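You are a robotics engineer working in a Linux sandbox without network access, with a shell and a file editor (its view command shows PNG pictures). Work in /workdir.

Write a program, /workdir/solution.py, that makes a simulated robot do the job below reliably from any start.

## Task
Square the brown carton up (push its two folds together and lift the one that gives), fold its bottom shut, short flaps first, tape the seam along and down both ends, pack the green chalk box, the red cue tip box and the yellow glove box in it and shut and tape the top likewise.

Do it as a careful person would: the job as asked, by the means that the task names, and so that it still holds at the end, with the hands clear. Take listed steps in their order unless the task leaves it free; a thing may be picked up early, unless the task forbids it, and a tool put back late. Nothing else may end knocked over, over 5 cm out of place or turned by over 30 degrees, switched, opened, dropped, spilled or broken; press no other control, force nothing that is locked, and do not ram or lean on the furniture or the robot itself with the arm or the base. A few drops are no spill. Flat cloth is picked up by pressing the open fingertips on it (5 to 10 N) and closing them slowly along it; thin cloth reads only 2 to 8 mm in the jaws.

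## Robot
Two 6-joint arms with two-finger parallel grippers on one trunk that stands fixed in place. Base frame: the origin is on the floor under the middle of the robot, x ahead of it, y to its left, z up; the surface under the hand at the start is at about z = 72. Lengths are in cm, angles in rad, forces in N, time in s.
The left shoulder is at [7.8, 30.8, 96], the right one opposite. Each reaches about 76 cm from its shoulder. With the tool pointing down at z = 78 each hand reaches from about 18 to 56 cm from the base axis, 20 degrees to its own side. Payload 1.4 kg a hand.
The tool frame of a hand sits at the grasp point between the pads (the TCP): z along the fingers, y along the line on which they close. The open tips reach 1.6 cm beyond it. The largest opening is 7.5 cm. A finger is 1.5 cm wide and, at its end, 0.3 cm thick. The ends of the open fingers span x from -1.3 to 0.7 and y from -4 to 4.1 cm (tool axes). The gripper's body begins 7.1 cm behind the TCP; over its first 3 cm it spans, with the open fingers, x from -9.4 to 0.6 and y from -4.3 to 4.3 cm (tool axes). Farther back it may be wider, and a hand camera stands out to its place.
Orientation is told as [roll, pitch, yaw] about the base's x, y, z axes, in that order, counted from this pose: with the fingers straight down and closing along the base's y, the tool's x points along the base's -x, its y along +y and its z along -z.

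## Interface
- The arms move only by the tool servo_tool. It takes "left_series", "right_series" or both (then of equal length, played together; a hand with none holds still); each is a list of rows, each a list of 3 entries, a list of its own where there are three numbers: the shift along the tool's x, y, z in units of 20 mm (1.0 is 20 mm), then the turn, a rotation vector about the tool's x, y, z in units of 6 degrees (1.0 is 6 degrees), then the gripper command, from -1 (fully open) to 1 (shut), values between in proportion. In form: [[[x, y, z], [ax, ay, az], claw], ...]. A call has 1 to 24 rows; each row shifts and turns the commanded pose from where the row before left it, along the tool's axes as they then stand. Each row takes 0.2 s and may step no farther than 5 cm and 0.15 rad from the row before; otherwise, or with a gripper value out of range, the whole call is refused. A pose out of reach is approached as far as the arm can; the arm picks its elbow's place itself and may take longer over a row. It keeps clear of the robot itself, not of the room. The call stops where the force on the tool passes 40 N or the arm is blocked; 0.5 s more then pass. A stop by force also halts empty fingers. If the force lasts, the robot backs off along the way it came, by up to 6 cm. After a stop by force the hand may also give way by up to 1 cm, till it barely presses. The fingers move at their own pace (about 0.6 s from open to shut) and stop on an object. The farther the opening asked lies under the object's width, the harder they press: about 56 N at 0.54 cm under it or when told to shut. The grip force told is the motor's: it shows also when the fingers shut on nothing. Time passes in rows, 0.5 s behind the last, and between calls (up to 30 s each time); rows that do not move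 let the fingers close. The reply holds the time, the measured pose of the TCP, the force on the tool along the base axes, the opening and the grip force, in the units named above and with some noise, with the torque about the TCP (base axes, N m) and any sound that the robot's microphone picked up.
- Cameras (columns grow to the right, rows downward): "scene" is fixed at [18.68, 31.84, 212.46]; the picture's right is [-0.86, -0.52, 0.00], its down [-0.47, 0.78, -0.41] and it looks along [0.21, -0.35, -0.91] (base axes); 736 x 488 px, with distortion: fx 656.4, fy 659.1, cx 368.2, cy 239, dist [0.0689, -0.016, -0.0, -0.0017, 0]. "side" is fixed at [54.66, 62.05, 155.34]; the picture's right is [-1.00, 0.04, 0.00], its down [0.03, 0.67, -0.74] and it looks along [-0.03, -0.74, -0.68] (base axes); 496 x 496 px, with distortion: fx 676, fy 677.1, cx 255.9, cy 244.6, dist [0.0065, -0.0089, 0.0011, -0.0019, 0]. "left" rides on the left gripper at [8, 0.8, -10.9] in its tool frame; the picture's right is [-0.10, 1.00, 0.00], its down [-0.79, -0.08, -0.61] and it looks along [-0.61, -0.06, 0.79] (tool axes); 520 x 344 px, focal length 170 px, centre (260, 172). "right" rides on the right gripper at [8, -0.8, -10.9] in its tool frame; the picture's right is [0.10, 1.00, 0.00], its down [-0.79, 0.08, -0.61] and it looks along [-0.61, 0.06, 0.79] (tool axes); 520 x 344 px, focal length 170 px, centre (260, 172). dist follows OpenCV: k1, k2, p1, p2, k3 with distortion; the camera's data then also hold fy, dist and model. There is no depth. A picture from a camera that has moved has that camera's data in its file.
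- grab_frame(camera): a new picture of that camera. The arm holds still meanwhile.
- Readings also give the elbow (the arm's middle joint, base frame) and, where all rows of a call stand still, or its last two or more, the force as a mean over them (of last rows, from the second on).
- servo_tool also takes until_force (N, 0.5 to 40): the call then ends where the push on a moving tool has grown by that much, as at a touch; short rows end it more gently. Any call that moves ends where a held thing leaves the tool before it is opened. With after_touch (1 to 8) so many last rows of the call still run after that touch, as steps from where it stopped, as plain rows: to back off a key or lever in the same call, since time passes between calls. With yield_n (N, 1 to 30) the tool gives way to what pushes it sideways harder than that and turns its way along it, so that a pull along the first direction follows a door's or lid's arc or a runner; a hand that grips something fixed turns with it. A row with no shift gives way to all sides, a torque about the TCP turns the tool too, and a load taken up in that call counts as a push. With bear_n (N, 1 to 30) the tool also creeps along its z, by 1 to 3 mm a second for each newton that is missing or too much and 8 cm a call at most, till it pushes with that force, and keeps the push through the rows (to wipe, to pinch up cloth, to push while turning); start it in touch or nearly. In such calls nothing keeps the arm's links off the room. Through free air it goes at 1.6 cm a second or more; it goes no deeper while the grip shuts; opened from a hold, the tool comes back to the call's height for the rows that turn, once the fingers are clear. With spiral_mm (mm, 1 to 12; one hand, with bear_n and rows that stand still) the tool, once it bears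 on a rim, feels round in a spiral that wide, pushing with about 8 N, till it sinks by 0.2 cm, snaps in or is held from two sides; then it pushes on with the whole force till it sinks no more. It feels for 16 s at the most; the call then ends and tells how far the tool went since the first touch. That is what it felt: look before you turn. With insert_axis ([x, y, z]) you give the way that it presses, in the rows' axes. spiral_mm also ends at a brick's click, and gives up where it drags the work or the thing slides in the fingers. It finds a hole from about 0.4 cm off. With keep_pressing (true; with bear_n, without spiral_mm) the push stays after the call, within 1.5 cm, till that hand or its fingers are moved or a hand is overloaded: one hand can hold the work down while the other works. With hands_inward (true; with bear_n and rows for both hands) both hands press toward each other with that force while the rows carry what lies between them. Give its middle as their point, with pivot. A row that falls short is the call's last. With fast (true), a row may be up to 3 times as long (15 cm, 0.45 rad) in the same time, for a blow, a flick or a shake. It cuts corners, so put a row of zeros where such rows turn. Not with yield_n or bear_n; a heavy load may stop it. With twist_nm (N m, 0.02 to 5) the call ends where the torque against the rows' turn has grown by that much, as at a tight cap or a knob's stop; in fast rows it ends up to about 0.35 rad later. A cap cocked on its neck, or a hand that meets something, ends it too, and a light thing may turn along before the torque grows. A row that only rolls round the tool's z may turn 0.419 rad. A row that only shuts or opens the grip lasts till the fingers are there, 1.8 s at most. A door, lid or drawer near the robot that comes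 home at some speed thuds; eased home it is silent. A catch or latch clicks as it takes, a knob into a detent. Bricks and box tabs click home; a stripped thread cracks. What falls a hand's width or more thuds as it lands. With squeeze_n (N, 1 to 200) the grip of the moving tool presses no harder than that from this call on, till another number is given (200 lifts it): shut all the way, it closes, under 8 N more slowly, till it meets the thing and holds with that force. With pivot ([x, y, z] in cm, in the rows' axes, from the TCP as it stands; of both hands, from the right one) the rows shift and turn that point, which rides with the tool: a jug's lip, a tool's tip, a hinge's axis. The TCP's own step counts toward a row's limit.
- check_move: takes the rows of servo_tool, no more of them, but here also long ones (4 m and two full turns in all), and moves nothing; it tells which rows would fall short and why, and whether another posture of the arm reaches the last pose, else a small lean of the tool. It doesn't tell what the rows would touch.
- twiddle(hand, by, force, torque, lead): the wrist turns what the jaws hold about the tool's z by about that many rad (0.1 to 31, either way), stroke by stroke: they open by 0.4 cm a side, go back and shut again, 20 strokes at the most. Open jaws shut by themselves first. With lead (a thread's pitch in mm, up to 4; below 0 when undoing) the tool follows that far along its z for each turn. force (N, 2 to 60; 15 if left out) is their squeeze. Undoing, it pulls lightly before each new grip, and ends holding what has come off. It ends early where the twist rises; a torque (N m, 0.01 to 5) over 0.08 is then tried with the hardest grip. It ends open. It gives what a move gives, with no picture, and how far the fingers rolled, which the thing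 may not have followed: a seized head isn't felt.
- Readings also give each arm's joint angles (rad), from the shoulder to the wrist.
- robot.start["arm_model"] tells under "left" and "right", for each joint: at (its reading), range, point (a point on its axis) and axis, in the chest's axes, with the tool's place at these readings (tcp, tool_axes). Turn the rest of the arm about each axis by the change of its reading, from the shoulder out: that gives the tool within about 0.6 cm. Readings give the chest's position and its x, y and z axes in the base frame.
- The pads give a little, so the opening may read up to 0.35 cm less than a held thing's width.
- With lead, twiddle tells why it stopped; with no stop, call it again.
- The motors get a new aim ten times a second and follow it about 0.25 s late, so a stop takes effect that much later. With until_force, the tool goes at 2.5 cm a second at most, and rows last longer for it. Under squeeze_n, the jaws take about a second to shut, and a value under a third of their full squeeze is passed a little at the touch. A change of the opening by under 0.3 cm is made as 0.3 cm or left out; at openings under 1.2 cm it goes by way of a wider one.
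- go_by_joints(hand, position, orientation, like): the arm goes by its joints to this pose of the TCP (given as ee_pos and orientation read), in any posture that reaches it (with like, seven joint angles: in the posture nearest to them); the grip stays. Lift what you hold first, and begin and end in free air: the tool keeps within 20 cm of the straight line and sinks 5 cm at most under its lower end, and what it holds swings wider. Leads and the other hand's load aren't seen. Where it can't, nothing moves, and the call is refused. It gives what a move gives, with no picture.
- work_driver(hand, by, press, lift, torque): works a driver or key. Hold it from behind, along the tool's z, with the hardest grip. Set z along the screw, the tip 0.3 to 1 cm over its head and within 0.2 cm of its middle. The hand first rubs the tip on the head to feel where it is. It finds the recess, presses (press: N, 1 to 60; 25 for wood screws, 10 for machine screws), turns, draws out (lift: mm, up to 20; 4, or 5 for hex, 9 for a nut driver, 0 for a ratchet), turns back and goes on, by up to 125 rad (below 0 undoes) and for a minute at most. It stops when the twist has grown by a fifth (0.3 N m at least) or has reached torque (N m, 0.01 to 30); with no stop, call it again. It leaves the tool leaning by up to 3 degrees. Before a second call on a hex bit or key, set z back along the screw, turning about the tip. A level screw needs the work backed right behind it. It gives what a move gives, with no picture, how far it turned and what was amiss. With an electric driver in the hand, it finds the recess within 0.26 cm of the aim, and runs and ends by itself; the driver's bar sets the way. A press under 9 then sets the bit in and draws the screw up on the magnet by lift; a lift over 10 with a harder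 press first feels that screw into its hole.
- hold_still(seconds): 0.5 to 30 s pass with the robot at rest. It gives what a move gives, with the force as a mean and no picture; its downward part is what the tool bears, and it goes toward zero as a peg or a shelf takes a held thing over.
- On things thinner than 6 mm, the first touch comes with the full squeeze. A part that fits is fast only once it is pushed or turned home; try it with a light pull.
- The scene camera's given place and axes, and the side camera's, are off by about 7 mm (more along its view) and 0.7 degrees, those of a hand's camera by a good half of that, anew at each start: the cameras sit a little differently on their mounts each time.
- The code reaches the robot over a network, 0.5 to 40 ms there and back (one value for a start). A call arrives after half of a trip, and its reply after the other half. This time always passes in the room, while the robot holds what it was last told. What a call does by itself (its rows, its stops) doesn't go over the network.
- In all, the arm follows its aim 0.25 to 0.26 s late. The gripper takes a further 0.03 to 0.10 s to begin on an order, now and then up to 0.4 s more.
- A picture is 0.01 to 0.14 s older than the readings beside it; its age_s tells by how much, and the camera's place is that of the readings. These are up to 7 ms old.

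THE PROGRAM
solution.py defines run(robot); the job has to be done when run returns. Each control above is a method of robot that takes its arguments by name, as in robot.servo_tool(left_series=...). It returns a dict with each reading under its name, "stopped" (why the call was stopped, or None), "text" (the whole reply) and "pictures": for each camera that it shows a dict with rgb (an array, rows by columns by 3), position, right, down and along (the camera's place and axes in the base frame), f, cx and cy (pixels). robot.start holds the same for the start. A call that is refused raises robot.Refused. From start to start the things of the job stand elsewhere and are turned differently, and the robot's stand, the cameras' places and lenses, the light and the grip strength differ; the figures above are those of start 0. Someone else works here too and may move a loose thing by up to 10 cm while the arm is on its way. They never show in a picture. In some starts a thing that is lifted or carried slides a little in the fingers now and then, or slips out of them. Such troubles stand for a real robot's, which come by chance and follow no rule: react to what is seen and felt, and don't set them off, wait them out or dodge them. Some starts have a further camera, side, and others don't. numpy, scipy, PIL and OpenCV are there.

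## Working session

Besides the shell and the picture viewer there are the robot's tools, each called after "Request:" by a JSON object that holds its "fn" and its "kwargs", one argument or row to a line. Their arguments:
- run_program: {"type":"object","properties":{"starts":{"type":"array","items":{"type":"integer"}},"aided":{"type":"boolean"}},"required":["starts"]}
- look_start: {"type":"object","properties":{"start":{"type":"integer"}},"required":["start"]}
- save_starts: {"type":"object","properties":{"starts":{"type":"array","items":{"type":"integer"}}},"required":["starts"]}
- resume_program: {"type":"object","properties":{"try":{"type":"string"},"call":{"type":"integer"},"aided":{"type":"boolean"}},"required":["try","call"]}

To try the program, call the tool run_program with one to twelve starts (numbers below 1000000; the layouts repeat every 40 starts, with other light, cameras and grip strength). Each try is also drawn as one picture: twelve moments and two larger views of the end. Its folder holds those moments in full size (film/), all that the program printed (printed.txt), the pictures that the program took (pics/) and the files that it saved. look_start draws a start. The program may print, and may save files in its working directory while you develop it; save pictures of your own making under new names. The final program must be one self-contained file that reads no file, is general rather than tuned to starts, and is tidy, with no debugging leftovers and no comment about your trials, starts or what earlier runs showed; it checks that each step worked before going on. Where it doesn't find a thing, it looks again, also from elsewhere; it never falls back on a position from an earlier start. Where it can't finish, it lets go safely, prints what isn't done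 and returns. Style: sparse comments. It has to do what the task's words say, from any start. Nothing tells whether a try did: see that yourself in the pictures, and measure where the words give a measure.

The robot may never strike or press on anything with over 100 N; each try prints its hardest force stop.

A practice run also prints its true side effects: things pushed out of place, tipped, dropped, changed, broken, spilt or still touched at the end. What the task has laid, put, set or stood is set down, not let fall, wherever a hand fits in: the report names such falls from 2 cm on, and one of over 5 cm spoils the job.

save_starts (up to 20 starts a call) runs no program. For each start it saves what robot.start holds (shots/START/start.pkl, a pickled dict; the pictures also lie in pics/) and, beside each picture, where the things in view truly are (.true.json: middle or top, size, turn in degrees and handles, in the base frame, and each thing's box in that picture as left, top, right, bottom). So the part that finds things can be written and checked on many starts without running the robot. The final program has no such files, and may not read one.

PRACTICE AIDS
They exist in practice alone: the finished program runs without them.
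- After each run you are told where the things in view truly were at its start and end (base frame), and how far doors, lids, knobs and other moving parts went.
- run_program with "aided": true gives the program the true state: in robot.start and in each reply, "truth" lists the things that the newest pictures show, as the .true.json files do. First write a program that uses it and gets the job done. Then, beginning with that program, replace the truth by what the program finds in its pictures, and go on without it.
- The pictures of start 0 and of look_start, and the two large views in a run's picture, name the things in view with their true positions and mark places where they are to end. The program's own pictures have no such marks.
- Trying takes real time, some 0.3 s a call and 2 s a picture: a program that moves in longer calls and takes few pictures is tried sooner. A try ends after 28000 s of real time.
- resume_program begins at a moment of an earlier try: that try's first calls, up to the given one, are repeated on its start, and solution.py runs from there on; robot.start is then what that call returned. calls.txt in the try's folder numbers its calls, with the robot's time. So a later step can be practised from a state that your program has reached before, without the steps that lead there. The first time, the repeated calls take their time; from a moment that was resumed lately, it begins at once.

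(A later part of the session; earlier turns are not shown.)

```bash
cd /workdir; cat src/e_things.py src/g_bench.py
```

```text
# ---------------------------------------------------------------- the things on the table

class Thing:
    """Something whose numbers x begin with its place and turn on the table."""
    turns, ahead = (0, -22, 22), 0

    def __init__(self, x):
        self.x = vec(*x)

    @property
    def at(self):
        return vec(self.x[0], self.x[1], TABLE)

    @property
    def axes(self):
        return spin(2, self.x[2] * DEG)

    def but(self, values, first=0):
        """A copy with some of the numbers changed."""
        other = copy.copy(self)
        other.x = np.r_[self.x[:first], values, self.x[first + np.size(values):]]
        return other

    def blocks(self):
        return [b @ self.axes.T + [self.at, 0 * Z, 0 * Z, 0 * Z] for b in self.parts()]

    def outline(self, x=None):
        """Points round its foot, for any number of poses."""
        x = self.x if x is None else x
        return place(x[..., :1] * X + x[..., 1:2] * Y + (TABLE + 1) * Z, spin(2, x[..., 2] * DEG), self.rim())

    def rim(self):
        corners = np.vstack([SIGNS @ b for b in self.parts()])
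        low, high = corners.min(0), corners.max(0)
        ring = np.array([[low[0], low[1], 0], [high[0], low[1], 0], [high[0], high[1], 0], [low[0], high[1], 0]])
        return np.vstack([np.linspace(a, b, int(norm(b - a) / 2.5) + 2) for a, b in zip(ring, np.roll(ring, 1, 0))])

    def gap(self, x):
        """How far (cm) its ends lie from where they would be at x."""
        return norm(self.outline() - self.outline(x), axis=-1).max(-1)


class Box(Thing):
    spread, turns, across, least, floor = (1, 1, 12), (0, 45, 90, 135), 5, .25, 0

    def __init__(self, paint):
        super().__init__([0, 0, 0])
        self.name, self.paint, self.size = paint + ' box', paint, BOXES[paint]
        self.height = self.size[2]

    def parts(self):
        return [block((self.floor + self.height / 2) * Z, *np.diag(self.size / 2))]

    def shape(self, x):
        return {self.paint: posed(x, faces((self.floor + self.height / 2) * Z, self.size))}


def drum(middle, radius, height):
    """The top and the side of an upright cylinder as four-cornered pieces."""
    rim = middle + radius * heading(np.arange(0, 361, 40))
    return np.concatenate([disc(middle, radius), np.stack([rim[:-1], rim[1:], rim[1:] - height * Z, rim[:-1] - height * Z], 1)])


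ROLLER = vec(10.4, -5.9, 3)
STRIP = vec([[4.1, 3.5, .6], [4.1, 3.5, 5.3], [11.3, -5.1, 5.3], [11.3, -5.1, .6]])
GUN_PAINTS = {'roll': np.concatenate([drum(5.4 * Z, 5.45, 4.9), STRIP]), 'black': drum(ROLLER + 2.6 * Z, 1.2, .4),
              'red': np.concatenate([disc(5.45 * Z, 3.75), faces(vec(-13, -2.6, 2.9), vec(12, 1.9, 2.8))])}


class Gun(Thing):
    """It lies on its side; its axes start under the roll's middle, with x toward the nose."""
    name, paint, spread, height, across, least = 'tape gun', 'roll', (1, 1, 8), 4, 10, .4

    def parts(self):
        return [block(2.8 * Z, 5.4 * heading(a), 3.1 * heading(a + 90), 2.8 * Z) for a in (0, 60, 120)] + [
            block(vec(7.4, -4.9, 2.9), 4.2 * X, 2.2 * Y, 2.9 * Z),
            block(vec(7, -1.4, 2.9), 5.6 * heading(-50), heading(40), 2.9 * Z), block(vec(-12.2, -2.6, 2.2), 6.9 * X, Y, 2.2 * Z)]

    def rim(self):
        return np.vstack([5.4 * heading(np.arange(0, 360, 30)), np.linspace([-6, -2.6, 0], [-19.1, -2.6, 0], 5),
                          vec([4.3, -6.5, 0], [7.8, -7, 0], [11.6, -7, 0], [11.6, -4.5, 0], [8.9, -2.3, 0], [6.5, .6, 0])])

    def shape(self, x):
        return {paint: posed(x, pieces) for paint, pieces in GUN_PAINTS.items()}


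class Carton(Thing):
    """Made of sheets, each given by its middle and two half edges."""
    name, paint, least = 'carton', 'brown', .55

    def parts(self):
        return [block(m, a, b, .2 * unit(np.cross(a, b))) for m, a, b in zip(*(s[0] for s in self.sheets(self.x[None])))]

    def shape(self, x):
        m, a, b = self.sheets(x)
        return {'brown': posed(x, np.stack([m - a - b, m + a - b, m + a + b, m - a + b], -2))}


class Lying(Carton):
    """On its front wall, whose middle is its place; x[3] is how far its end walls have risen."""
    spread, height, across, ahead = (1, 1, 3, 2), .8, 22, 7.5

    def sheets(self, x):
        rise = tilted(X, Z, x[:, 3])
        end = (11 + .3 * rise[:, 2:]) * X
        ring = np.stack([.8 * Z - end, -end, end, end + 15 * rise + .8 * Z, 15 * rise + .8 * Z - end, .8 * Z - end], 1)
        return (ring[:, 1:] + ring[:, :-1]) / 2, np.diff(ring, axis=1) / 2, np.broadcast_to(12.55 * Y, (len(x), 5, 3))


class Standing(Carton):
    """x[3] is its skew, and x[4:] are the angles of its upper flaps: the short ones, then the long ones."""
    spread, height, across = (1, 1, 4, 3, 8, 8, 10, 10), 8, 16

    def __init__(self, x, upright=False):
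        super().__init__(x)
        self.upright, self.top = upright, 10.7 if upright else 18.1

    def sheets(self, x):
        long, short = np.broadcast_to(11.3 * X, (len(x), 3)), 7.7 * heading(x[:, 3] - 90)
        out, along = np.stack([long, -long, short, -short], 1), np.stack([short, -short, -long, long], 1)
        flap, wall = 3.75 * tilted(Z, unit(np.cross(along, Z)), x[:, 4:]), 0 * out + self.top / 2 * Z
        hinge = out * [.98, .97, 1] + (self.top - vec(.7, .7, .3, .3))[:, None] * Z
        found = [(out + wall, along, wall), (hinge + flap, .96 * along, flap)]
        if self.upright:
            found.append((0 * out[:, :1] + .6 * Z, long[:, None], short[:, None]))
        return [np.concatenate(column, 1) for column in zip(*found)]

    def rim(self):
        return Thing.rim(self.but([0, 90, 90, 90, 90], 3))

    def side(self, k):
        """The outward direction of wall k, and the middle of its flap's crease."""
        d = heading(self.x[2] + (0, 180, -90, 90)[k])
        return d, self.at + (11.1 * d + (self.top - .8) * Z if k < 2 else 7.4 * d + (self.top - .4) * Z)

    def on_flap(self, k, angle, radius, gap):
        """A point over the outer face of flap k, and that face's direction."""
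        d, crease = self.side(k)
        face = tilted(d, Z, angle)
        return crease + radius * tilted(Z, -d, angle) + gap * face, face


# ---------------------------------------------------------------- keeping track of the table

# Joint angles from which the hand cameras see the table from many sides; the last ones are the arms' rest.
TOUR = {'left': vec([.21, -.35, 2.18, .69, .85, -1.83], [.31, .71, .62, 1.42, .96, -1.59], [.74, -.03, 1.65, 1.06, 1.61, -1.8],
                    [1.1, -.55, 2.46, .4, 2.14, -1.68], [.4, -.05, 1.74, .76, 1.26, .23], [.51, .72, .58, 1.35, 1.24, -.08],
                    [.12, .48, 1.13, 1.41, .8, 1.74], [.33, -.47, 2.37, .36, 1.07, 1.66], [1.04, -.6, 2.5, .19, 1.72, 1.39],
                    [.15, .28, 1.3, 1.18, 1.33, -.3], [.05, 0, 1.65, 1.15, 1, -.2]),
        'right': vec([.19, -.09, 1.63, 1.09, 1.33, -.15], [1.05, -.56, 2.17, .99, 2.1, -.2], [.95, -.4, 1.98, 1.4, 2.12, 1.71],
                     [.1, .23, 1.27, 1.41, 1.56, 1.88], [-.56, -.05, 1.85, 1.32, .7, 1.82], [-.6, -.2, 1.7, 1.5, 1.6, 1.5],
                     [-.5, .05, 1.45, 1.5, 1.6, -1.5], [.13, .43, 1.09, 1.36, 1.5, -1.88], [.71, -.46, 2.12, .91, 1.95, -1.86],
                     [-.57, -.5, 2.1, 1.19, .88, -1.77], [-.35, -.1, 1.72, 1.35, .95, -.7])}
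UNSEEN = block(vec(70, 0, 85), 55 * X, 150 * Y, 13 * Z)
EYE, GAZE = vec(8, 0, -10.9), unit(vec(-.22, 0, 1))


class Bench:
    """What lies where."""

    def __init__(self, arms):
        self.arms, self.eyes, self.white = arms, Eyes(arms), {}
        self.carton, self.gun, self.boxes = Lying([0, 0, -135, 2]), Gun([0, 0, -45]), [Box(paint) for paint in BOXES]
        self.fixed, self.loose = [TOP, UNSEEN], []
        self.scene = vec(*arms.robot.start['pictures']['scene']['position'])

    def blocks(self, *without):
        return self.fixed + [b for thing in self.loose if thing not in without for b in thing.blocks()]

    def inside(self, points):
        """How far points lie from the table's front edge and from its left one."""
        return (points - self.corner) @ self.inward.T

    def safe(self, points):
        return self.inside(points).min((-1, -2)) + 2

    def tour(self):
        arms, views = self.arms, []
        for h in HANDS:
            p = arms.goal(h)[0]
            arms.move(**{h: Way(vec(*p[:2], max(p[2], 103.5)) + 3 * unit((BASE[h] - p) * [1, 1, 0]))})
        for h in HANDS:
            arms.travel(h, TOUR[h][-1], [UNSEEN])
        for h in HANDS:
            for angles in TOUR[h]:
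                arms.travel(h, angles, [UNSEEN])
                views.append(self.eyes.shoot(h))
        return views + [self.eyes.shoot('scene')]

    def survey(self):
        views = self.tour()
        points = self.eyes.calibrate(views)
        for camera in (*HANDS, 'scene'):
            plain = np.vstack([cv2.remap(view.rgb, np.float32(view.project(GRID[25:55, 50:90])), None, 1).reshape(-1, 3)
                               for view in views if view.camera == camera]).astype(float)
            self.white[camera] = np.median(plain[(plain.min(1) > 70) & (plain.max(1) < 1.3 * plain.min(1))], 0)
        sights = [Sight(view, self.white[view.camera]) for view in views]
        self.corner, away = table_corner(sights)
        self.furnish(away, leaflet(points))
        back, along = np.moveaxis(self.inside(GRID), -1, 0)
        table = (back > 0) & (back < 42) & (along > 0)
        for thing, where in ((self.carton, table & (along < 60)), (self.gun, table & (along > 45) & (GRID[..., 1] < -20) & (GRID[..., 0] > 7)),
                             *((box, table & (along < 35)) for box in self.boxes)):
            self.find(thing, sights, where)
            self.loose.append(thing)
        self.fence()

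    def furnish(self, away, tent):
        """Beyond the table's left edge there is a rail, and at its back the leaflet."""
        along = np.cross(away, Z)
        self.inward = np.array([away, along])
        self.fixed = [TOP, block(self.corner + 30 * away - 30.5 * along, 90 * away, 30 * along, 9 * Z)] + (
            tent or [block(self.corner + 50 * away + 40 * along, 12 * away, 30 * along, 27 * Z)])

    def fence(self):
        """What lies beyond the gun is not part of the job."""
        away, along = self.inward
        self.fixed.append(block(self.corner + 40 * away + (self.inside(self.gun.at)[1] + 42) * along, 40 * away, 30 * along, 7 * Z))

    def search(self, thing, sights, where):
        blocks = self.blocks(thing)[1:]
        at = peak(np.where(where, heat(sights, thing.paint, thing.height, blocks), np.float32(-1)), thing.across)
        sights = sorted(sights, key=lambda sight: -sight.shows(at + thing.height * Z, thing.across / 2))[:6]
        tries = [fit(sights, thing.shape, [*(at - thing.ahead * heading(yaw))[:2], yaw, *thing.x[3:]],
                     2.5 * vec(*thing.spread), blocks, 10) for yaw in thing.x[2] + vec(*thing.turns)]
        return fit(sights, thing.shape, max(tries, key=lambda found: found.score).x, thing.spread, blocks)

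    def find(self, thing, sights, where):
        found = self.search(thing, sights, where)
        thing.x = found.x
        if found.fill < thing.least:
            self.look(thing)

    def glance(self, thing, doubt=1):
        """Find a thing anew from where the hands are; gives how far off it was, or None if it is not seen well."""
        sights = [Sight(self.eyes.shoot(camera), self.white[camera]) for camera in (*HANDS, 'scene')]
        found = fit(sights, thing.shape, thing.x, doubt * vec(*thing.spread), self.blocks(thing)[1:])
        if found.fill < thing.least + .15 or thing.gap(found.x) > 3:
            other = self.search(thing, sights, norm(GRID - thing.at - thing.ahead * thing.axes[:, 0], axis=-1) < 16)
            found = other if other.fill > found.fill + .03 else found
        if found.fill < thing.least or found.seen < .5:
            return None
        off, thing.x = thing.gap(found.x), found.x
        return off

    def watch(self, h, thing, avoid=NOTHING, variant=0):
        """Take a hand to where its camera sees a thing and the scene camera still does."""
        arms, point = self.arms, thing.at + thing.height * Z + thing.ahead * thing.axes[:, 0]
        R = cone(-Z, (0, 15, 30, 45, 60), 8)
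        i, far = combinations(range(len(R)), vec(20, 27) + thing.across)
        R, gaze = R[i], R[i] @ GAZE
        P = point - far[:, None] * gaze - R @ EYE
        wanted = unit(heading(SIDE[h] * (70 + 40 * variant)) - 1.3 * Z)
        cost = 3 * (1 - gaze @ wanted) + .2 * norm(joints(h, P, R)[0] - arms.aim[h], axis=1)
        load = arms.load[h]
        options = rate(h, [Stage(P, R, self.blocks() + [PLATE], 7.5, 0 * Z, load.balls)], cost, 200)
        hulls, line = options.hulls[0], unit(self.scene - point)
        aside = (norm(np.cross(hulls[..., :3] - point, line), axis=-1) - hulls[..., 3]).min(1)
        spare = np.minimum(options.room, apart(hulls, np.vstack([arms.hull(OTHER[h]), avoid])) - 2)
        best = (worth(spare) - options.cost + .15 * np.minimum(aside, thing.across)).argmax()
        i = options.index[best]
        goal = Way(P[i], R[i], None if load.weight else 7.5) if spare[best] > 0 else TOUR[h][-1]
        arms.travel(h, goal, self.blocks())

    def look(self, thing, doubt=1.5):
        """Look at a thing with all cameras, and again from elsewhere if it is not seen well."""
        for variant in (0, -1, 1):
            for h in HANDS:
                self.watch(h, thing, variant=variant)
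            if self.glance(thing, doubt) is not None:
                return
        raise Trouble(f'the {thing.name} is not to be seen')
```

```bash
cd /workdir; sed -n 1,400p src/f_steps.py
```

```text
# ---------------------------------------------------------------- opening the carton

# A step as planned: the least room it leaves, where the hands begin, the action, and the room that a lone hand takes.
Plan = namedtuple('Plan', 'room ready act sweep cost', defaults=(NOTHING, 0))
FREE = Way(force=0 * Z)


def lone(options, ready, act):
    return Plan(options.room[0], ready, act, np.vstack([hulls[0] for hulls in options.hulls]), options.cost[0])


def better(plans):
    return max(plans, key=lambda plan: worth(plan.room) - plan.cost)


def dragging(carton, goal, blocks):
    """Both hands press on the flat carton and draw it toward a pose."""
    options, tracks, shares = {}, {}, np.linspace(0, 1, 5)
    poses = [carton.but(carton.x[:3] + k * (goal[:3] - carton.x[:3])) for k in shares]
    for h, along in (('left', (-8, -3, 2)), ('right', (12, 17, 22))):
        R = cone(-Z, (15, 35, 55), 6)
        i, s, t = combinations(range(len(R)), along, (-3.5, 3.5))
        spots = np.c_[s, t, np.interp(s, [-11, 4], [.8, 1.3])]
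        tracks[h] = R[i], [tcp(place(pose.at, pose.axes, spots), R[i], -Z) for pose in poses]
        options[h] = rate(h, [Stage(P + 1.2 * Z, R[i], blocks, 0, -9 * Z) for P in tracks[h][1][::2]],
                          .03 * abs(s - 7.5 + 12 * -SIDE[h]) + R[i, 2, 2] + 1)
    *picks, spare = pair(options['left'], options['right'], [(k, k) for k in range(3)])
    tracks = {h: (tracks[h][0][i], np.array(tracks[h][1])[:, i]) for h, i in zip(HANDS, picks)}

    def act(arms):
        arms.move(step=1, **{h: Way(P[0] + Z) for h, (_, P) in tracks.items()})
        arms.move(step=.4, **{h: Way(P[0], force=-9 * Z) for h, (_, P) in tracks.items()})
        arms.move(step=.7, **{h: [Way(q, force=-9 * Z + 4.5 * (q - p) / max(norm(q - p), .5)) for p, q in zip(P, P[1:])]
                              for h, (_, P) in tracks.items()})
        arms.move(**{h: [Way(force=-6 * Z), Way(P[-1] + Z, force=0 * Z), Way(P[-1] + 4 * Z)] for h, (_, P) in tracks.items()})
        return poses[-1]

    return Plan(spare, {h: Way(P[0] + 3.5 * Z, R, 0) for h, (R, P) in tracks.items()}, act)


def on_end_wall(carton, R, angle, gap=.3):
    """The TCP for a finger that leans on the near end wall, or on the fold above it while the wall overhangs."""
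    e = carton.axes[:, 0]
    finger = np.maximum(angle, np.arctan2(-R[..., 2, 2], -R[..., 2] @ e) / DEG)
    fold = carton.at + 11 * e + .4 * Z + 15 * tilted(e, Z, angle)
    return tcp(fold - 1.8 * tilted(e, Z, finger) + gap * tilted(-Z, e, finger), R)


def squaring(carton, blocks, squeeze=21):
    """The fingertips push the two folds together, and the right one lifts the fold that gives."""
    e, t, _ = carton.axes.T
    far, close = carton.at - 11.1 * e, carton.at + 26.2 * e
    L, off = near(frame(-Z + .6 * e + .7 * t, x=-t + .15 * e), 32)
    side, roll = combinations(np.arange(-30, 31, 10), (-10, 0, 15, 30, 45))
    R = frame(tilted(-Z, t, side) - .16 * e, x=tilted(-t, -e, roll))
    stop = rate('left', [Stage(tcp(far - 2 * e + 1.2 * Z, L, -Z), L, blocks + carton.but(90, 3).blocks(), 0, squeeze * e)],
                1.2 * off)
    lift = rate('right', [Stage(tcp(close + 2 * e + 1.2 * Z, R, -Z), R, blocks),
                          Stage(tcp(close + 1.2 * Z, R, -Z), R, blocks, 0, -squeeze * e)]
                + [Stage(on_end_wall(carton, R, a), R, blocks) for a in (45, 88)], abs(side) / 40 + abs(roll) / 60)
    i, j, spare = pair(stop, lift, [(0, k) for k in range(4)])
    L, R = L[i], R[j]
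    feet = {'left': tcp(far - 2 * e, L, -Z), 'right': tcp(close + 2 * e, R, -Z)}

    def act(arms):
        arms.move(step=1, **{h: Way(p + 1.6 * Z) for h, p in feet.items()})
        arms.move(step=.3, **{h: Way(p - .5 * Z, force=-3 * Z) for h, p in feet.items()})
        error = {h: (arms.pose(h)[0] - p) * Z for h, p in feet.items()}
        arms.move(step=.5, **{h: Way(p + error[h] + .25 * Z, force=0 * Z) for h, p in feet.items()})
        start = feet['right'] + error['right'] + .25 * Z - 2 * e
        arms.move(step=.5, left=Way(feet['left'] + error['left'] + .15 * Z + 1.6 * e), right=Way(start))
        arms.move(left=[Way(force=f * e - 3 * Z) for f in (5, squeeze)], right=[Way(force=-f * e) for f in (5, squeeze)])
        if (arms.pose('left')[0] - feet['left'] - arms.pose('right')[0] + feet['right']) @ e > 7.5:
            raise Trouble('a fingertip has slipped over its fold')
        arms.move(step=.6, right=[Way(start + Z), Way(start + 2 * Z)])
        arc = ((18, 13), (28, 8), (45, 5), (60, 4), (75, 3), (90, 2))
        arms.move(step=1, left=[Way(force=f * e - 3 * Z) for _, f in arc],
                  right=[Way(on_end_wall(carton, R, a) + error['right'], force=-f * e) for a, f in arc])
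        arms.wait(2)
        arms.move(step=1.5, left=FREE, right=[Way(on_end_wall(carton, R, a), force=0 * Z) for a in range(80, 19, -15)])
        arms.move(left=Way(feet['left'] + 3 * Z), right=Way(on_end_wall(carton, R, 25, 3)))
        return carton.but(35, 3)

    return Plan(spare, {'left': Way(feet['left'] + 4 * Z, L, 0), 'right': Way(feet['right'] + 4 * Z, R, 0)}, act)


def overfolding(carton, blocks):
    """The left hand pins a flap while the right one pushes the walls past square, so that they stay square."""
    (e, t, _), rest = carton.axes.T, min(carton.x[3], 80)
    L, off = near(frame(t - Z, x=e), 32)
    i, along = combinations(range(len(L)), (-2, 1, 4))
    L, pins = L[i], tcp(carton.at + along[:, None] * e - 11.2 * t + .4 * Z, L[i], -Z)
    walls = blocks + carton.but(rest, 3).blocks()
    pin = rate('left', [Stage(pins + 1.2 * Z - 5 * L[..., 2], L, walls),
                        Stage(pins + 1.2 * Z, L, walls + carton.but(137, 3).blocks(), 0, -10 * Z)], off[i] + abs(along - 1) / 15)
    lean, side, roll = combinations((9, 20, 30), np.arange(-30, 31, 10), (-15, 0, 15, 30, 45))
    R = frame(tilted(tilted(-Z, -e, lean), t, side), x=tilted(-t, -e, roll))
    push = rate('right', [Stage(on_end_wall(carton, R, a, gap), R, blocks + carton.but(a, 3).blocks())
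                          for a, gap in ((rest, 3), (90, 2), (112, 2), (135, 2))], lean / 60 + abs(side) / 50 + abs(roll) / 90)
    i, j, spare = pair(pin, push, [(0, 0)] + [(1, k) for k in range(4)])
    L, pin, R = L[i], pins[i], R[j]

    def arc(angles, force):
        return [Way(on_end_wall(carton, R, a, .5), force=force * tilted(Z, -e, max(a, 90))) for a in angles]

    def act(arms):
        arms.move(step=1.2, left=Way(pin + Z), right=Way(on_end_wall(carton, R, rest, 1)))
        arms.move(step=.4, left=Way(pin, force=-10 * Z))
        arms.move(step=1.2, right=arc(np.linspace(rest + 5, 135, 12), 3))
        arms.wait(6)
        arms.move(step=1.5, right=arc(range(125, 74, -10), 0) + [Way(on_end_wall(carton, R, 75, 3) + 2 * Z)])
        arms.move(left=[Way(pin + Z, force=0 * Z), Way(pin + Z - 5 * L[:, 2])])
        return carton.but(87, 3)

    return Plan(spare, {'left': Way(pin + Z - 5 * L[:, 2], L, 0), 'right': Way(on_end_wall(carton, R, rest, 3), R, 0)}, act)


def carry(arms, h, ways, back):
    """Pinch a flap at the first way, take it through the others and let go."""
    arms.move(step=1.5, **{h: ways[0]})
    arms.grip(h, 0, 25)
    if arms.width(h) > 1.5:
        raise Trouble('the fingers have not closed on the flap')
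    arms.move(step=1, swing=.06, **{h: ways[1:-2]})
    arms.move(step=.5, swing=.05, **{h: ways[-2:]})
    arms.grip(h, 3.5)
    arms.move(**{h: Way(ways[-1].p - back * ways[-1].R[:, 2])})


def standing_up(carton, goal, blocks, safe):
    """One hand takes an end flap, tips the carton up, bottom uppermost, and drags it square toward the goal."""
    (e, t, _), middle, plans = carton.axes.T, carton.at + 7.7 * Z, []
    corners = SIGNS[:, 1:] * [11.4, 12.55, 7.7] @ carton.axes.T
    edges = np.vstack([(corners + corners[np.arange(8) ^ k]) / 2 for k in (0, 1, 2, 4)])
    for h in HANDS:
        g, whole = SIDE[h], wrap(goal[2] - carton.x[2], 180)
        yaws = np.unique(np.r_[whole * np.linspace(0, 1, 6), (whole - 180 * np.sign(whole)) * np.linspace(0, 1, 6)])
        lean, flip, yaw, share, aside = combinations((30, 45, 60), (1, -1), yaws, (1, .5, 0), (0, -4, 4))
        R = frame(tilted(-Z, t, lean), y=flip[:, None] * e)
        pinch = g * 11 * e + 7 / np.tan(carton.x[3] * DEG) * e - 9.6 * t - .7 * Z
        end = carton.at + share[:, None] * (vec(*goal[:2], TABLE) - carton.at) + aside[:, None] * t
        drag = g * np.cross(heading(carton.x[2] + yaw), Z)

        def pose(angle, at, up):
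            Q = turn(Z, yaw * np.clip((angle - 40) / 50, 0, 1)) @ turn(-e, angle)
            return at + (12.55 * np.sin(angle * DEG) + 7.7 * np.cos(angle * DEG) + up) * Z, Q

        poses = [pose(a, carton.at + (end - 4 * drag - carton.at) * a / 90, max(a - 78, 0) / 8) for a in range(0, 91, 10)]
        poses += [pose(90, end - 4 * drag, 0), pose(90, end + 2 * drag, 0)]
        P, Rs = [m + Q @ pinch for m, Q in poses], [Q @ R for _, Q in poses]
        swept = np.concatenate([place(m, Q, edges) for m, Q in poses[2::2] + poses[-1:]], 1)
        cost = (norm(end[:, :2] - goal[:2], axis=1) / 2 + abs(wrap(yaw - whole, 180)) / 8 + abs(lean - 45) / 30
                + 30 * np.maximum(1 - distance(swept, blocks[1:]).min(1), 0) + 30 * np.maximum(-safe(swept[:, -len(edges):]), 0))
        options = rate(h, [Stage(P[0] - 7 * R[..., 2], R, blocks + carton.blocks(), 5)]
                       + [Stage(P[k], Rs[k], blocks) for k in (0, 3, 6, 9, 10, 11)]
                       + [Stage(P[-1] - 6 * Rs[-1][..., 2], Rs[-1], blocks)], cost, 1)
        i = options.index[0]
        ways = [Way(p[i], Q[i]) for p, Q in zip(P, Rs)]

        def act(arms, h=h, ways=ways, x=(*end[i, :2], carton.x[2] + yaw[i])):
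            carry(arms, h, ways, 6)
            return Standing([*x, 0, 0, 0, 0, 0])

        plans.append(lone(options, {h: Way(ways[0].p - 7 * R[i, :, 2], R[i], 5)}, act))
    return better(plans)


def shifting(carton, goal, blocks, safe):
    """One hand takes a standing flap and drags the carton toward the goal, at last in the way that squares it."""
    plans, whole, goal = [], wrap(goal[2] - carton.x[2], 180), vec(*goal[:2], TABLE)
    flaps = [k for k in range(4 if carton.upright or carton.x[4:6].max() > 30 else 2) if abs(carton.x[4 + k]) < 25]
    for h in HANDS:
        for k in flaps:
            d = carton.side(k)[0]
            lean, flip, share, turned = combinations(np.arange(-60, 61, 15), (1, -1), (1, .6, .3, 0), np.linspace(0, 1, 5))
            R = frame(tilted(-Z, np.cross(d, Z), lean), y=flip[:, None] * d)
            pinch = tcp(carton.on_flap(k, carton.x[4 + k], 4.5, .1)[0], R) - carton.at
            end, yaw = carton.at + share[:, None] * (goal - carton.at), whole * turned
            drag = turn(Z, yaw) @ np.cross(d, Z) * (0 if carton.upright or k > 1 else -1 if carton.x[3] > 5 else 1)
            poses = [(carton.at + (end - 4 * drag - carton.at) * u, turn(Z, yaw * u)) for u in np.linspace(0, 1, 5)]
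            poses += [(end + u * drag, turn(Z, yaw)) for u in (0, 1.5)]
            P, Rs = [m + apply(Q, pinch) for m, Q in poses], [Q @ R for _, Q in poses]
            swept = np.stack([place(m, Q, carton.outline() - carton.at) for m, Q in poses[1:]], 1)
            least = min(1, distance(carton.outline(), blocks[1:]).min() - .2)
            cost = (norm(end - goal, axis=1) / 2 + abs(yaw - whole) / 8 + abs(lean) / 60
                    + 30 * np.maximum(least - distance(swept, blocks[1:]).min((1, 2)), 0) + 30 * np.maximum(-safe(swept[:, -1]), 0))
            others = blocks + [b for n, b in enumerate(carton.blocks()) if n != 4 + k]
            options = rate(h, [Stage(P[0] - 5 * R[..., 2], R, others, 4.5), Stage(P[0], R, others, 4.5)]
                           + [Stage(P[n], Rs[n], blocks) for n in (2, 4, 6)] + [Stage(P[-1] - 5 * Rs[-1][..., 2], Rs[-1], blocks)], cost, 1)
            i = options.index[0]
            ways = [Way(p[i], Q[i]) for p, Q in zip(P, Rs)]

            def act(arms, h=h, ways=ways, x=(*end[i, :2], carton.x[2] + yaw[i])):
                carry(arms, h, ways, 5)
                return carton.but(x)

            plans.append(lone(options, {h: Way(ways[0].p - 5 * R[i, :, 2], R[i], 4.5)}, act))
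    if not plans:
        raise Trouble('no flap stands up to drag the carton by')
    return better(plans)


# ---------------------------------------------------------------- folding and taping

def folding_force(angle, peak):
    return peak * np.interp(angle, [0, 15, 60, 90], [0, 1, .8, .7])


def over_end(carton, k, R, aside, angle, opening=6, gap=.2):
    """The TCP for the inner finger to push short flap k; past 90 degrees the jaws straddle the end wall."""
    d, crease = carton.side(k)
    y = R[..., 1] * np.sign(R[..., 1] @ d)[..., None]
    aside = np.cross(d, Z) * np.asarray(aside)[..., None]
    if angle > 90:
        return tcp(crease + (.4 + gap) * d - 3.5 * Z + aside - y * opening / 2 + y * Z * opening, R)
    point = carton.on_flap(k, angle, np.interp(angle, [0, 90], [6, 4.6]), gap + .4)[0]
    return tcp(point + aside + y * (opening / 2 + .3 * np.cos(angle * DEG)), R)


def folding_shorts(carton, blocks):
    """Each hand folds a short flap in and clamps it far past flat; the right one steadies the carton first."""
    options, found, end = {}, {}, {'left': 0, 'right': 1}
    walls, rest = blocks + carton.blocks()[6:8], np.clip(carton.x[4:6], -20, 75)
    for h, k in end.items():
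        d = carton.side(k)[0]
        side, lean, flip, aside = combinations(np.arange(-40, 41, 5), (0, 8, 16), (1, -1), range(-3, 4))
        square = turn(d, side) @ frame(-Z, y=flip[:, None] * d)
        R = turn(np.cross(Z, d), lean) @ square
        pinch = tcp(carton.on_flap(k, rest[k], 4.5, .2)[0], square)
        stages = [Stage(over_end(carton, k, R, aside, *at), R, walls, 6)
                  for at in ((rest[k], 6, 3), (45, 6, 1), (90, 6, .5), (150, 2.6, 0))]
        if h == 'right':
            stages += [Stage(pinch - back * square[..., 2], square, walls, 4) for back in (0, 5)]
        options[h], found[h] = rate(h, stages, (lean + 12 * abs(aside)) / 50 + abs(side) / 80), (R, aside, square, pinch)
    *picks, spare = pair(options['left'], options['right'], [(0, 5), (2, 4), (3, 4), (3, 0), (3, 2), (3, 3), (2, 2)])
    found = {h: [column[i] for column in found[h]] for h, i in zip(HANDS, picks)}
    square, pinch = found['right'][2:]
    steady = rest[1] < 20

    def at(h, angle, opening=6, gap=.2, force=0, up=0):
        R, aside = found[h][:2]
        face = tilted(carton.side(end[h])[0], Z, angle)
        return Way(over_end(carton, end[h], R, aside, angle, opening, gap) + up * Z, R, opening, -force * face)

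    def push(arms, h, held):
        d, first = carton.side(end[h])[0], rest[end[h]]
        angles = [first] + [a for a in (10, 20, 30, 45, 60, 75, 90) if a > first]
        arms.move(step=1.2, **{h: at(h, first, gap=1)})
        arms.move(step=.6, **{h: [at(h, a, force=folding_force(a, 5)) for a in angles], OTHER[h]: [
            Way(force=held * d * folding_force(a, 5) * np.cos(a * DEG)) for a in angles]})
        if norm(arms.pose(h)[0] - arms.goal(h)[0]) > 3:
            raise Trouble('a short flap does not go down')
        arms.move(step=.6, **{h: at(h, 125, 5.6, .7, 2)})
        arms.move(rows=6, **{h: at(h, 150, 2.6, 0)})

    def act(arms):
        if steady:
            arms.move(step=1.2, right=Way(pinch))
            arms.grip('right', 0, 30)
        push(arms, 'left', steady)
        if steady:
            arms.grip('right', 4)
            wait = at('right', rest[1], gap=3)
            arms.move(right=[Way(pinch - 5 * square[:, 2]), wait._replace(p=wait.p - 3 * wait.R[:, 2]), wait])
        push(arms, 'right', True)
        arms.wait(6)
        arms.move(rows=4, **{h: at(h, 125, 5.6, .7) for h in HANDS})
        arms.move(step=1, **{h: [at(h, 90), at(h, 90, up=4)] for h in HANDS})
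        return carton.but([92, 92], 4)

    return Plan(spare, {'left': at('left', rest[0], gap=3), 'right': Way(pinch - 5 * square[:, 2], square, 4) if steady
                        else at('right', rest[1], gap=3)}, act)


def folding_long(carton, k, blocks):
    """One hand folds a long flap down and holds it there; the other one backs the opposite wall."""
    h, (d, _), rest = HANDS[k - 2], carton.side(k), np.clip(carton.x[4 + k], -20, 60)
    R, S = cone(-Z, (0, 10, 20, 30, 40, 50)), cone(-Z, (15, 30, 45, 60, 75))
    wall = carton.side(k ^ 1)[1] - .4 * d - 1.5 * Z

    def at(R, angle, gap=.2):
        point, face = carton.on_flap(k, angle, np.interp(angle, [0, 90], [6, 5]), gap)
        return tcp(point, R, -face)

    push = rate(h, [Stage(at(R, a, gap), R, blocks + carton.but(a, 4 + k).blocks())
                    for a, gap in ((rest, 3.5), (rest, 1.2), (60, 1.2), (90, 1.2))], R[:, 2, 2] + 1)
    back = rate(OTHER[h], [Stage(tcp(wall - gap * d, S, d), S, blocks + carton.blocks()) for gap in (3.5, 1)], (S[:, 2, 2] + 1) / 2)
    i, j, spare = pair(push, back, [(0, 0), (1, 1), (2, 1), (3, 1)])
    R, S = R[i], S[j]
    stop = tcp(wall, S, d)

    def act(arms):
        arms.move(step=1.2, **{h: Way(at(R, rest, 1.5)), OTHER[h]: Way(stop)})
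        for angles in ([rest] + [a for a in (10, 20, 30, 45) if a > rest], (60, 75, 90)):
            arms.move(step=.6, **{
                h: [Way(at(R, a), force=-folding_force(a, 7) * tilted(d, Z, a)) for a in angles],
                OTHER[h]: [Way(force=d * folding_force(a, 7) * np.cos(a * DEG) * (a < 50)) for a in angles]})
            if (arms.pose(h)[0] - arms.goal(h)[0]) @ tilted(d, Z, angles[-1]) > 2.2:
                raise Trouble('a long flap does not go down')
        arms.wait(6)
        arms.move(step=1, **{h: [Way(at(R, a), force=0 * Z) for a in (75, 60, 45, 30)] + [Way(at(R, 25, 2.5))]})
        arms.move(**{OTHER[h]: Way(stop - 3 * d)})
        return carton.but(50, 4 + k)

    return Plan(spare, {h: Way(at(R, rest, 3.5), R, 0), OTHER[h]: Way(stop - 3.5 * d, S, 0)}, act)


# In the gun's axes: its weight's centre, balls round it, and the pose of the hand that holds it.
BALANCE = vec(-2.5, -1.2, 2)
GUN_BALLS = vec([10.4, -5.9, 2.9, 3.1], [6.2, -2.8, 2.9, 4], [-17.7, -2.6, 2.9, 2], [-12.7, -2.6, 2.9, 2],
                *(np.r_[2.9 * Z + 2.9 * heading(a), 3.6] for a in range(0, 360, 60)))
HOLD = vec(-9, -2.6, 2.3), frame(tilted(-Z, X, 20), x=X)


def gun_load(hold):
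    p, R = hold
    return Load(4.6, (BALANCE - p) @ R, np.c_[(GUN_BALLS[:, :3] - p) @ R, GUN_BALLS[:, 3]])


def taping(carton, blocks, hold=HOLD):
    """The left hand holds the flaps down while the gun goes up the far end, along the seam and down the near end."""
    u, v, top = carton.side(0)[0], carton.side(2)[0], carton.at + carton.top * Z
    roller, shut = (ROLLER - hold[0]) @ hold[1], blocks + carton.but([90] * 4, 4).blocks()

    def gun(along, up, pitch, forward=0, down=0):
        point, R = top + along * u + up * Z, frame(-v, x=tilted(-u, -Z, pitch)) @ hold[1]
        return Way(point - R @ roller, R, None, forward * u - down * Z, point)

    path = ((-15, 1, 84), (-14.5, -3.3, 84), (-12.5, 1.6, 84), (-5, 1.6, 78), (0, 1.6, 68), (4, 1.6, 60), (9, 1.6, 50),
            (13, 1, 46), (12.6, -3, 46), (12.6, -3, 64), (16, 5, 60))
    right = rate('right', [Stage(*gun(*at)[:2], blocks + [PLATE], 2, 0 * Z, gun_load(hold).balls) for at in path])
    twist, lean, flip = combinations(np.arange(-40, 41, 10), np.arange(-50, 51, 10), (1, -1))
    across = heading(bearing(v) + twist)
    A, B = frame(tilted(-Z, np.cross(across, Z), lean), y=flip[:, None] * across), cone(-Z, (25, 35, 45, 55))
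    a, b = tcp(top + 7 * u, A, -Z), tcp(top + 2 * u + 5.5 * v, B, -Z)
    both = rate('left', [Stage(a + 6.5 * Z, A, shut, 6), Stage(a + 1.2 * Z, A, shut, 6, -16 * Z)],
                abs(twist) / 50 + abs(lean) / 80, 150)
    beside = rate('left', [Stage(b + 3 * Z, B, shut), Stage(b + 1.2 * Z, B, shut, 0, -20 * Z)], B[:, 2, 2] + 1, 200)
    i, _, first = pair(both, right, [(0, 0), (0, 3)] + [(1, k) for k in range(4)])
    j, _, second = pair(beside, right, [(0, 3)] + [(1, k) for k in range(3, len(path))])
    A, a, B, b, slant = A[i], a[i], B[j], b[j], np.cos(twist[i] * DEG)
    wide = np.clip((17.3 - 15 * np.sin(carton.x[6:].min() * DEG)) / slant, 5, 7.5)

    def act(arms):
        def roll(*places):
            arms.move(step=.6, right=[gun(*at) for at in places])
            p, R = arms.pose('right')
            return (p + R @ roller - top) @ np.array([u, Z]).T

        arms.move(step=.7, left=[Way(a + 2 * Z), Way(a, None, 5 / slant, -4 * Z), Way(force=-16 * Z)])
        if arms.pose('left')[0][2] > a[2] + 1.5:
            raise Trouble('the long flaps do not go down')
        arms.heard.clear()
        wall = roll((-14.5, -3.3, 84), (-12.6, -3.3, 84), (-12.6, -3.3, 84, 4.5), (-12.6, -.8, 84, 4.5))[0]
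        for height in np.arange(0, 3.7, .4):
            along, up = roll((-12.6, height, 84, 4.5))
            if along > wall + 1.1:
                break
        level = roll((along + .5, up, 82, 0, 4), (along + .5, up, 82, 0, 7))[1]
        if level < -.3:
            raise Trouble('the roller has not come up onto the carton')
        level = np.clip(level, .8, 2.2)
        roll((-5, level, 78, 1, 7))
        arms.move(left=[Way(a + 3 * Z + v, force=0 * Z), Way(b + 2.5 * Z, B, 0)])
        arms.move(step=.6, left=[Way(b, force=-3 * Z), Way(force=-20 * Z)])
        roll((9, level, 50, 1, 7), (11, level, 46, 1, 5), (12.4, level, 46, 0, 3), (13.2, level - .6, 46, 0, 1),
             (13, level - 2, 46, 0, 1), (12.6, level - 2.2, 46, -4.5), (12.6, level - 4.6, 46, -4.5, 1))
        roll(*((12.7, level - 4.6, pitch, -4.5, 1) for pitch in (52, 58, 64)))
        roll((16, level - 4.6, 64))
        arms.move(step=1.5, right=[gun(16, 5, 60), gun(8, 9, 70)])
        arms.move(left=[Way(b + 3 * Z + v, force=0 * Z), Way(b + 4 * Z + 5 * v)])
        return carton.but([89, 89], 6)

    return Plan(min(first, second), {'left': Way(a + 7 * Z, A, wide), 'right': gun(*path[0])}, act)


def taking(gun, blocks):
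    R, P = gun.axes @ HOLD[1], gun.at + gun.axes @ HOLD[0]
    options = rate('right', [Stage(P + 7 * Z, R, blocks, 4.5), Stage(P + .6 * Z, R, blocks, 4.5), Stage(P, R, blocks[1:], 4.5),
                             Stage(P + 9 * Z, R, blocks + [PLATE], 2, 0 * Z, gun_load(HOLD).balls)])

    def act(arms):
        arms.move(step=1.5, right=Way(P + 1.5 * Z))
        arms.move(step=.5, right=Way(P))
        arms.grip('right', 0)
        if not 1.2 < arms.width('right') < 2.6:
            raise Trouble('the fingers have not closed on the handle')
        arms.load['right'] = gun_load(HOLD)
        arms.move(step=1, right=Way(P + 9 * Z))

    return lone(options, {'right': Way(P + 7 * Z, R, 4.5)}, act)


def set_down(arms, h, way, opening):
    """Lower what a hand holds from just above its place, let it go and rise."""
    arms.move(step=1.5, **{h: Way(way.p + 1.5 * Z, way.R)})
    arms.move(step=.4, **{h: Way(way.p - .3 * Z)})
    arms.load[h] = EMPTY
```

```bash
cd /workdir; sed -n 400,530p src/f_steps.py
```

```text
    arms.load[h] = EMPTY
    arms.move(rows=2, **{h: Way()})
    arms.grip(h, opening)
    arms.move(**{h: Way(way.p + 8 * Z)})


def nudging(gun, goal, blocks):
    """Two fingertips press on the roll and drag the gun toward a pose."""
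    way, out, lean, share = combinations(np.arange(0, 360, 22.5), (0, 3.3, -3.3), (-40, -20, 0, 20, 40), (1, .8, .6, .3))
    R = frame(tilted(-Z, heading(way), lean), x=heading(way))
    press = tcp(out[:, None] * heading(way) + 5.4 * Z, R, -Z)
    poses = [gun.x + u * share[:, None] * (goal - gun.x) for u in np.linspace(0, 1, 5)]
    Q = [turn(Z, x[:, 2] - gun.x[2]) for x in poses]
    P, R = [x * [1, 1, 0] + TABLE * Z + apply(q, press) for x, q in zip(poses, Q)], [q @ R for q in Q]
    options = rate('right', [Stage(P[0] + 3 * Z, R[0], blocks + gun.blocks(), 6)]
                   + [Stage(P[k], R[k], blocks, 6, -8 * Z) for k in (0, 2, 4)],
                   gun.gap(goal) * (1 - share) / 2 + abs(out) / 3 + abs(lean) / 40, 1)
    ways = [Way(p[options.index[0]], r[options.index[0]]) for p, r in zip(P, R)]

    def act(arms):
        arms.move(step=1, right=Way(ways[0].p + Z))
        arms.move(step=.4, right=ways[0]._replace(force=-8 * Z))
        arms.move(step=.8, swing=.06, right=[b._replace(force=-8 * Z + 3 * (b.p - a.p) / max(norm(b.p - a.p), 1))
                                             for a, b in zip(ways, ways[1:])])
        arms.move(right=[Way(force=-5 * Z), Way(ways[-1].p + Z, force=0 * Z), Way(ways[-1].p + 3 * Z)])
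        return gun.but(poses[-1][options.index[0]])

    return lone(options, {'right': Way(ways[0].p + 3 * Z, ways[0].R, 6)}, act)


def turning_over(carton, blocks):
    """Two fingertips lift the carton by its long walls, off its middle, so that it swings over between them."""
    u, v = carton.side(0)[0], carton.side(2)[0]
    pivot, options, found = carton.at + 8.7 * Z - 2 * u, {}, {}
    swing = [block(pivot + 6 * Z, 17 * u, 7.8 * v, 22 * Z)]
    for h in HANDS:
        out = -SIDE[h] * v
        R = cone(-out, (30, 40, 50, 60))
        P = tcp(pivot + 7.8 * out, R, -out)
        options[h] = rate(h, [Stage(P + gap * out + along * u + up * Z, R, blocks + swing, 0, -force * out) for gap, along, up, force
                              in ((3, 0, 0, 0), (1, 0, 0, 7), (1, -2, 12.8, 7), (1, 4, .5, 7))], 1 + R[..., 2] @ out, 100)
        found[h] = R, P, out
    *picks, spare = pair(options['left'], options['right'], [(k, k) for k in range(4)])
    found = {h: (found[h][0][i], found[h][1][i], found[h][2]) for h, i in zip(HANDS, picks)}

    def at(along, up, force=0, gap=0):
        return {h: Way(P + along * u + up * Z + gap * out, R, 0, -force * out) for h, (R, P, out) in found.items()}

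    def act(arms):
        arms.move(step=1, **at(0, 0, 0, .5))
        for place_and_force in ((0, 0, 7), (0, 9, 7), (0, 9, 6), (-2, 12.8, 6)):
            arms.move(step=.6, **at(*place_and_force))
        arms.wait(2)
        for along, up in ((0, 8.3), (4, 4.3), (4, .5), (3, .3)):
            arms.move(step=.5, **at(along, up, 6))
        arms.move(step=.7, **at(3, .3, 0, 3))
        return Standing([*(carton.at - u)[:2], carton.x[2], 0, 0, 0, 0, 0], True)

    return Plan(spare, at(0, 0, 0, 3), act)


# ---------------------------------------------------------------- the boxes

def sliding(box, goal, blocks):
    """A fingertip presses on a box and drags it; it presses behind the middle lest the box tip over."""
    shift, plans = vec(*goal[:2], TABLE) - box.at, []
    pull, R = unit(shift), cone(-Z, (0, 20, 35, 50, 60, 70), 12)
    P = tcp(box.at + box.height * Z - 1.3 * box.axes[:, 1] * np.clip(2 * pull @ box.axes[:, 1], -1, 1), R, -Z)
    for h in HANDS:
        options = rate(h, [Stage(P + 2.5 * Z, R, blocks), Stage(P + Z, R, blocks + box.blocks(), 0, -9 * Z)]
                       + [Stage(P + u * shift, R, blocks, 0, -9 * Z + 5 * pull) for u in (.5, 1)], 2 * R[:, 2, 2] + 2, 1)
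        i = options.index[0]

        def act(arms, h=h, p=P[i]):
            arms.move(step=1, **{h: Way(p + .8 * Z)})
            arms.move(step=.4, **{h: Way(p, force=-9 * Z)})
            arms.move(step=.9, **{h: [Way(force=-9 * Z + 5 * pull), Way(p + shift)]})
            arms.move(**{h: [Way(force=-6 * Z), Way(p + shift + .7 * Z, force=0 * Z), Way(p + shift + 3 * Z)]})
            return box.but(goal[:2])

        plans.append(lone(options, {h: Way(P[i] + 2.5 * Z, R[i], 0)}, act))
    return better(plans)


# How far from the middle line and how high each box is to lie: two side by side, and the third across them.
SLOTS = {'green': (3.1, .8), 'red': (-3.1, .8), 'yellow': (0, 3.8)}


def packing(carton, box, blocks, hands=HANDS):
    """Gives the plan for picking a box up; its action gives the ways into the carton."""
    u, v, (aside, floor), plans = carton.side(0)[0], carton.side(2)[0], SLOTS[box.paint], []
    choices = (((-40, -30, -20, -10, 0, 10), (-2.5, 0, 2.5), (-2.4, -1.2, 0, 1.2, 2.4), (0, .5, 1)) if aside
               else ((-5, 0, 10), (2.9, 3.5), (0,), (0, 1)))
    flip, way, lean, offset, along, slant = combinations((1, -1), (1, -1), *choices)
    a, b = flip[:, None] * box.axes[:, 0], way[:, None] * (u if aside else v)
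    down = tilted(-Z, np.sign(aside) * v, 10 if aside else 0)
    G, R = frame(tilted(-Z, a, lean), x=a), frame(tilted(down, b, lean), x=b)
    grasp = box.at + (box.height - .2) * Z + offset[:, None] * a
    centre = apply(np.swapaxes(G, 1, 2), box.at + box.height / 2 * Z - grasp)
    slot = carton.at + aside * v + along[:, None] * u + (floor + box.height / 2 + (.9 if aside else .5)) * Z + .3 * b * (not aside)
    rise = down / down[2] - (slant * np.tan(lean * DEG))[:, None] * b
    heights = np.linspace(0, 19 - floor, 6)
    P = [slot + k * rise - apply(R, centre) for k in heights]
    corners = np.stack([slot + k * rise + end * box.size[0] / 2 * b for k in heights[:-1] for end in (1, -1)], 1)
    cost = (abs(lean) / 30 + abs(offset) / 8 + abs(along) / 5
            + 30 * np.maximum((1 if aside else .4) - distance(corners, carton.blocks()[:8]).min(1), 0))
    walls = blocks + carton.blocks()[:8]
    for h in hands:
        options = rate(h, [Stage(grasp + up * Z, G, walls, 7.5) for up in (5, 0)]
                       + [Stage(p, R, walls, box.size[1]) for p in P], cost, 1)
        i = options.index[0]
        length = np.linspace(-1, 1, 3)[:, None] * (box.size[0] / 2 - 2) * (a[i] @ G[i])
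        load = Load(1.5, centre[i], np.c_[centre[i] + length, [3.1] * 3])

        def act(arms, h=h, i=i, load=load):
            arms.move(step=1.2, **{h: Way(grasp[i])})
            arms.grip(h, 0, 15)
            if not 2.3 < arms.width(h) < 6.3:
                raise Trouble(f'the fingers have not closed on the {box.name}')
            arms.load[h] = load
            arms.move(step=1.5, **{h: Way(grasp[i] + 6 * Z)})
            return h, Way(grasp[i], G[i]), [Way(p[i], R[i]) for p in P[::-1]], slot[i], bearing(b[i])

        plans.append(lone(options, {h: Way(grasp[i] + 5 * Z, G[i], 7.5)}, act))
    return better(plans)
```

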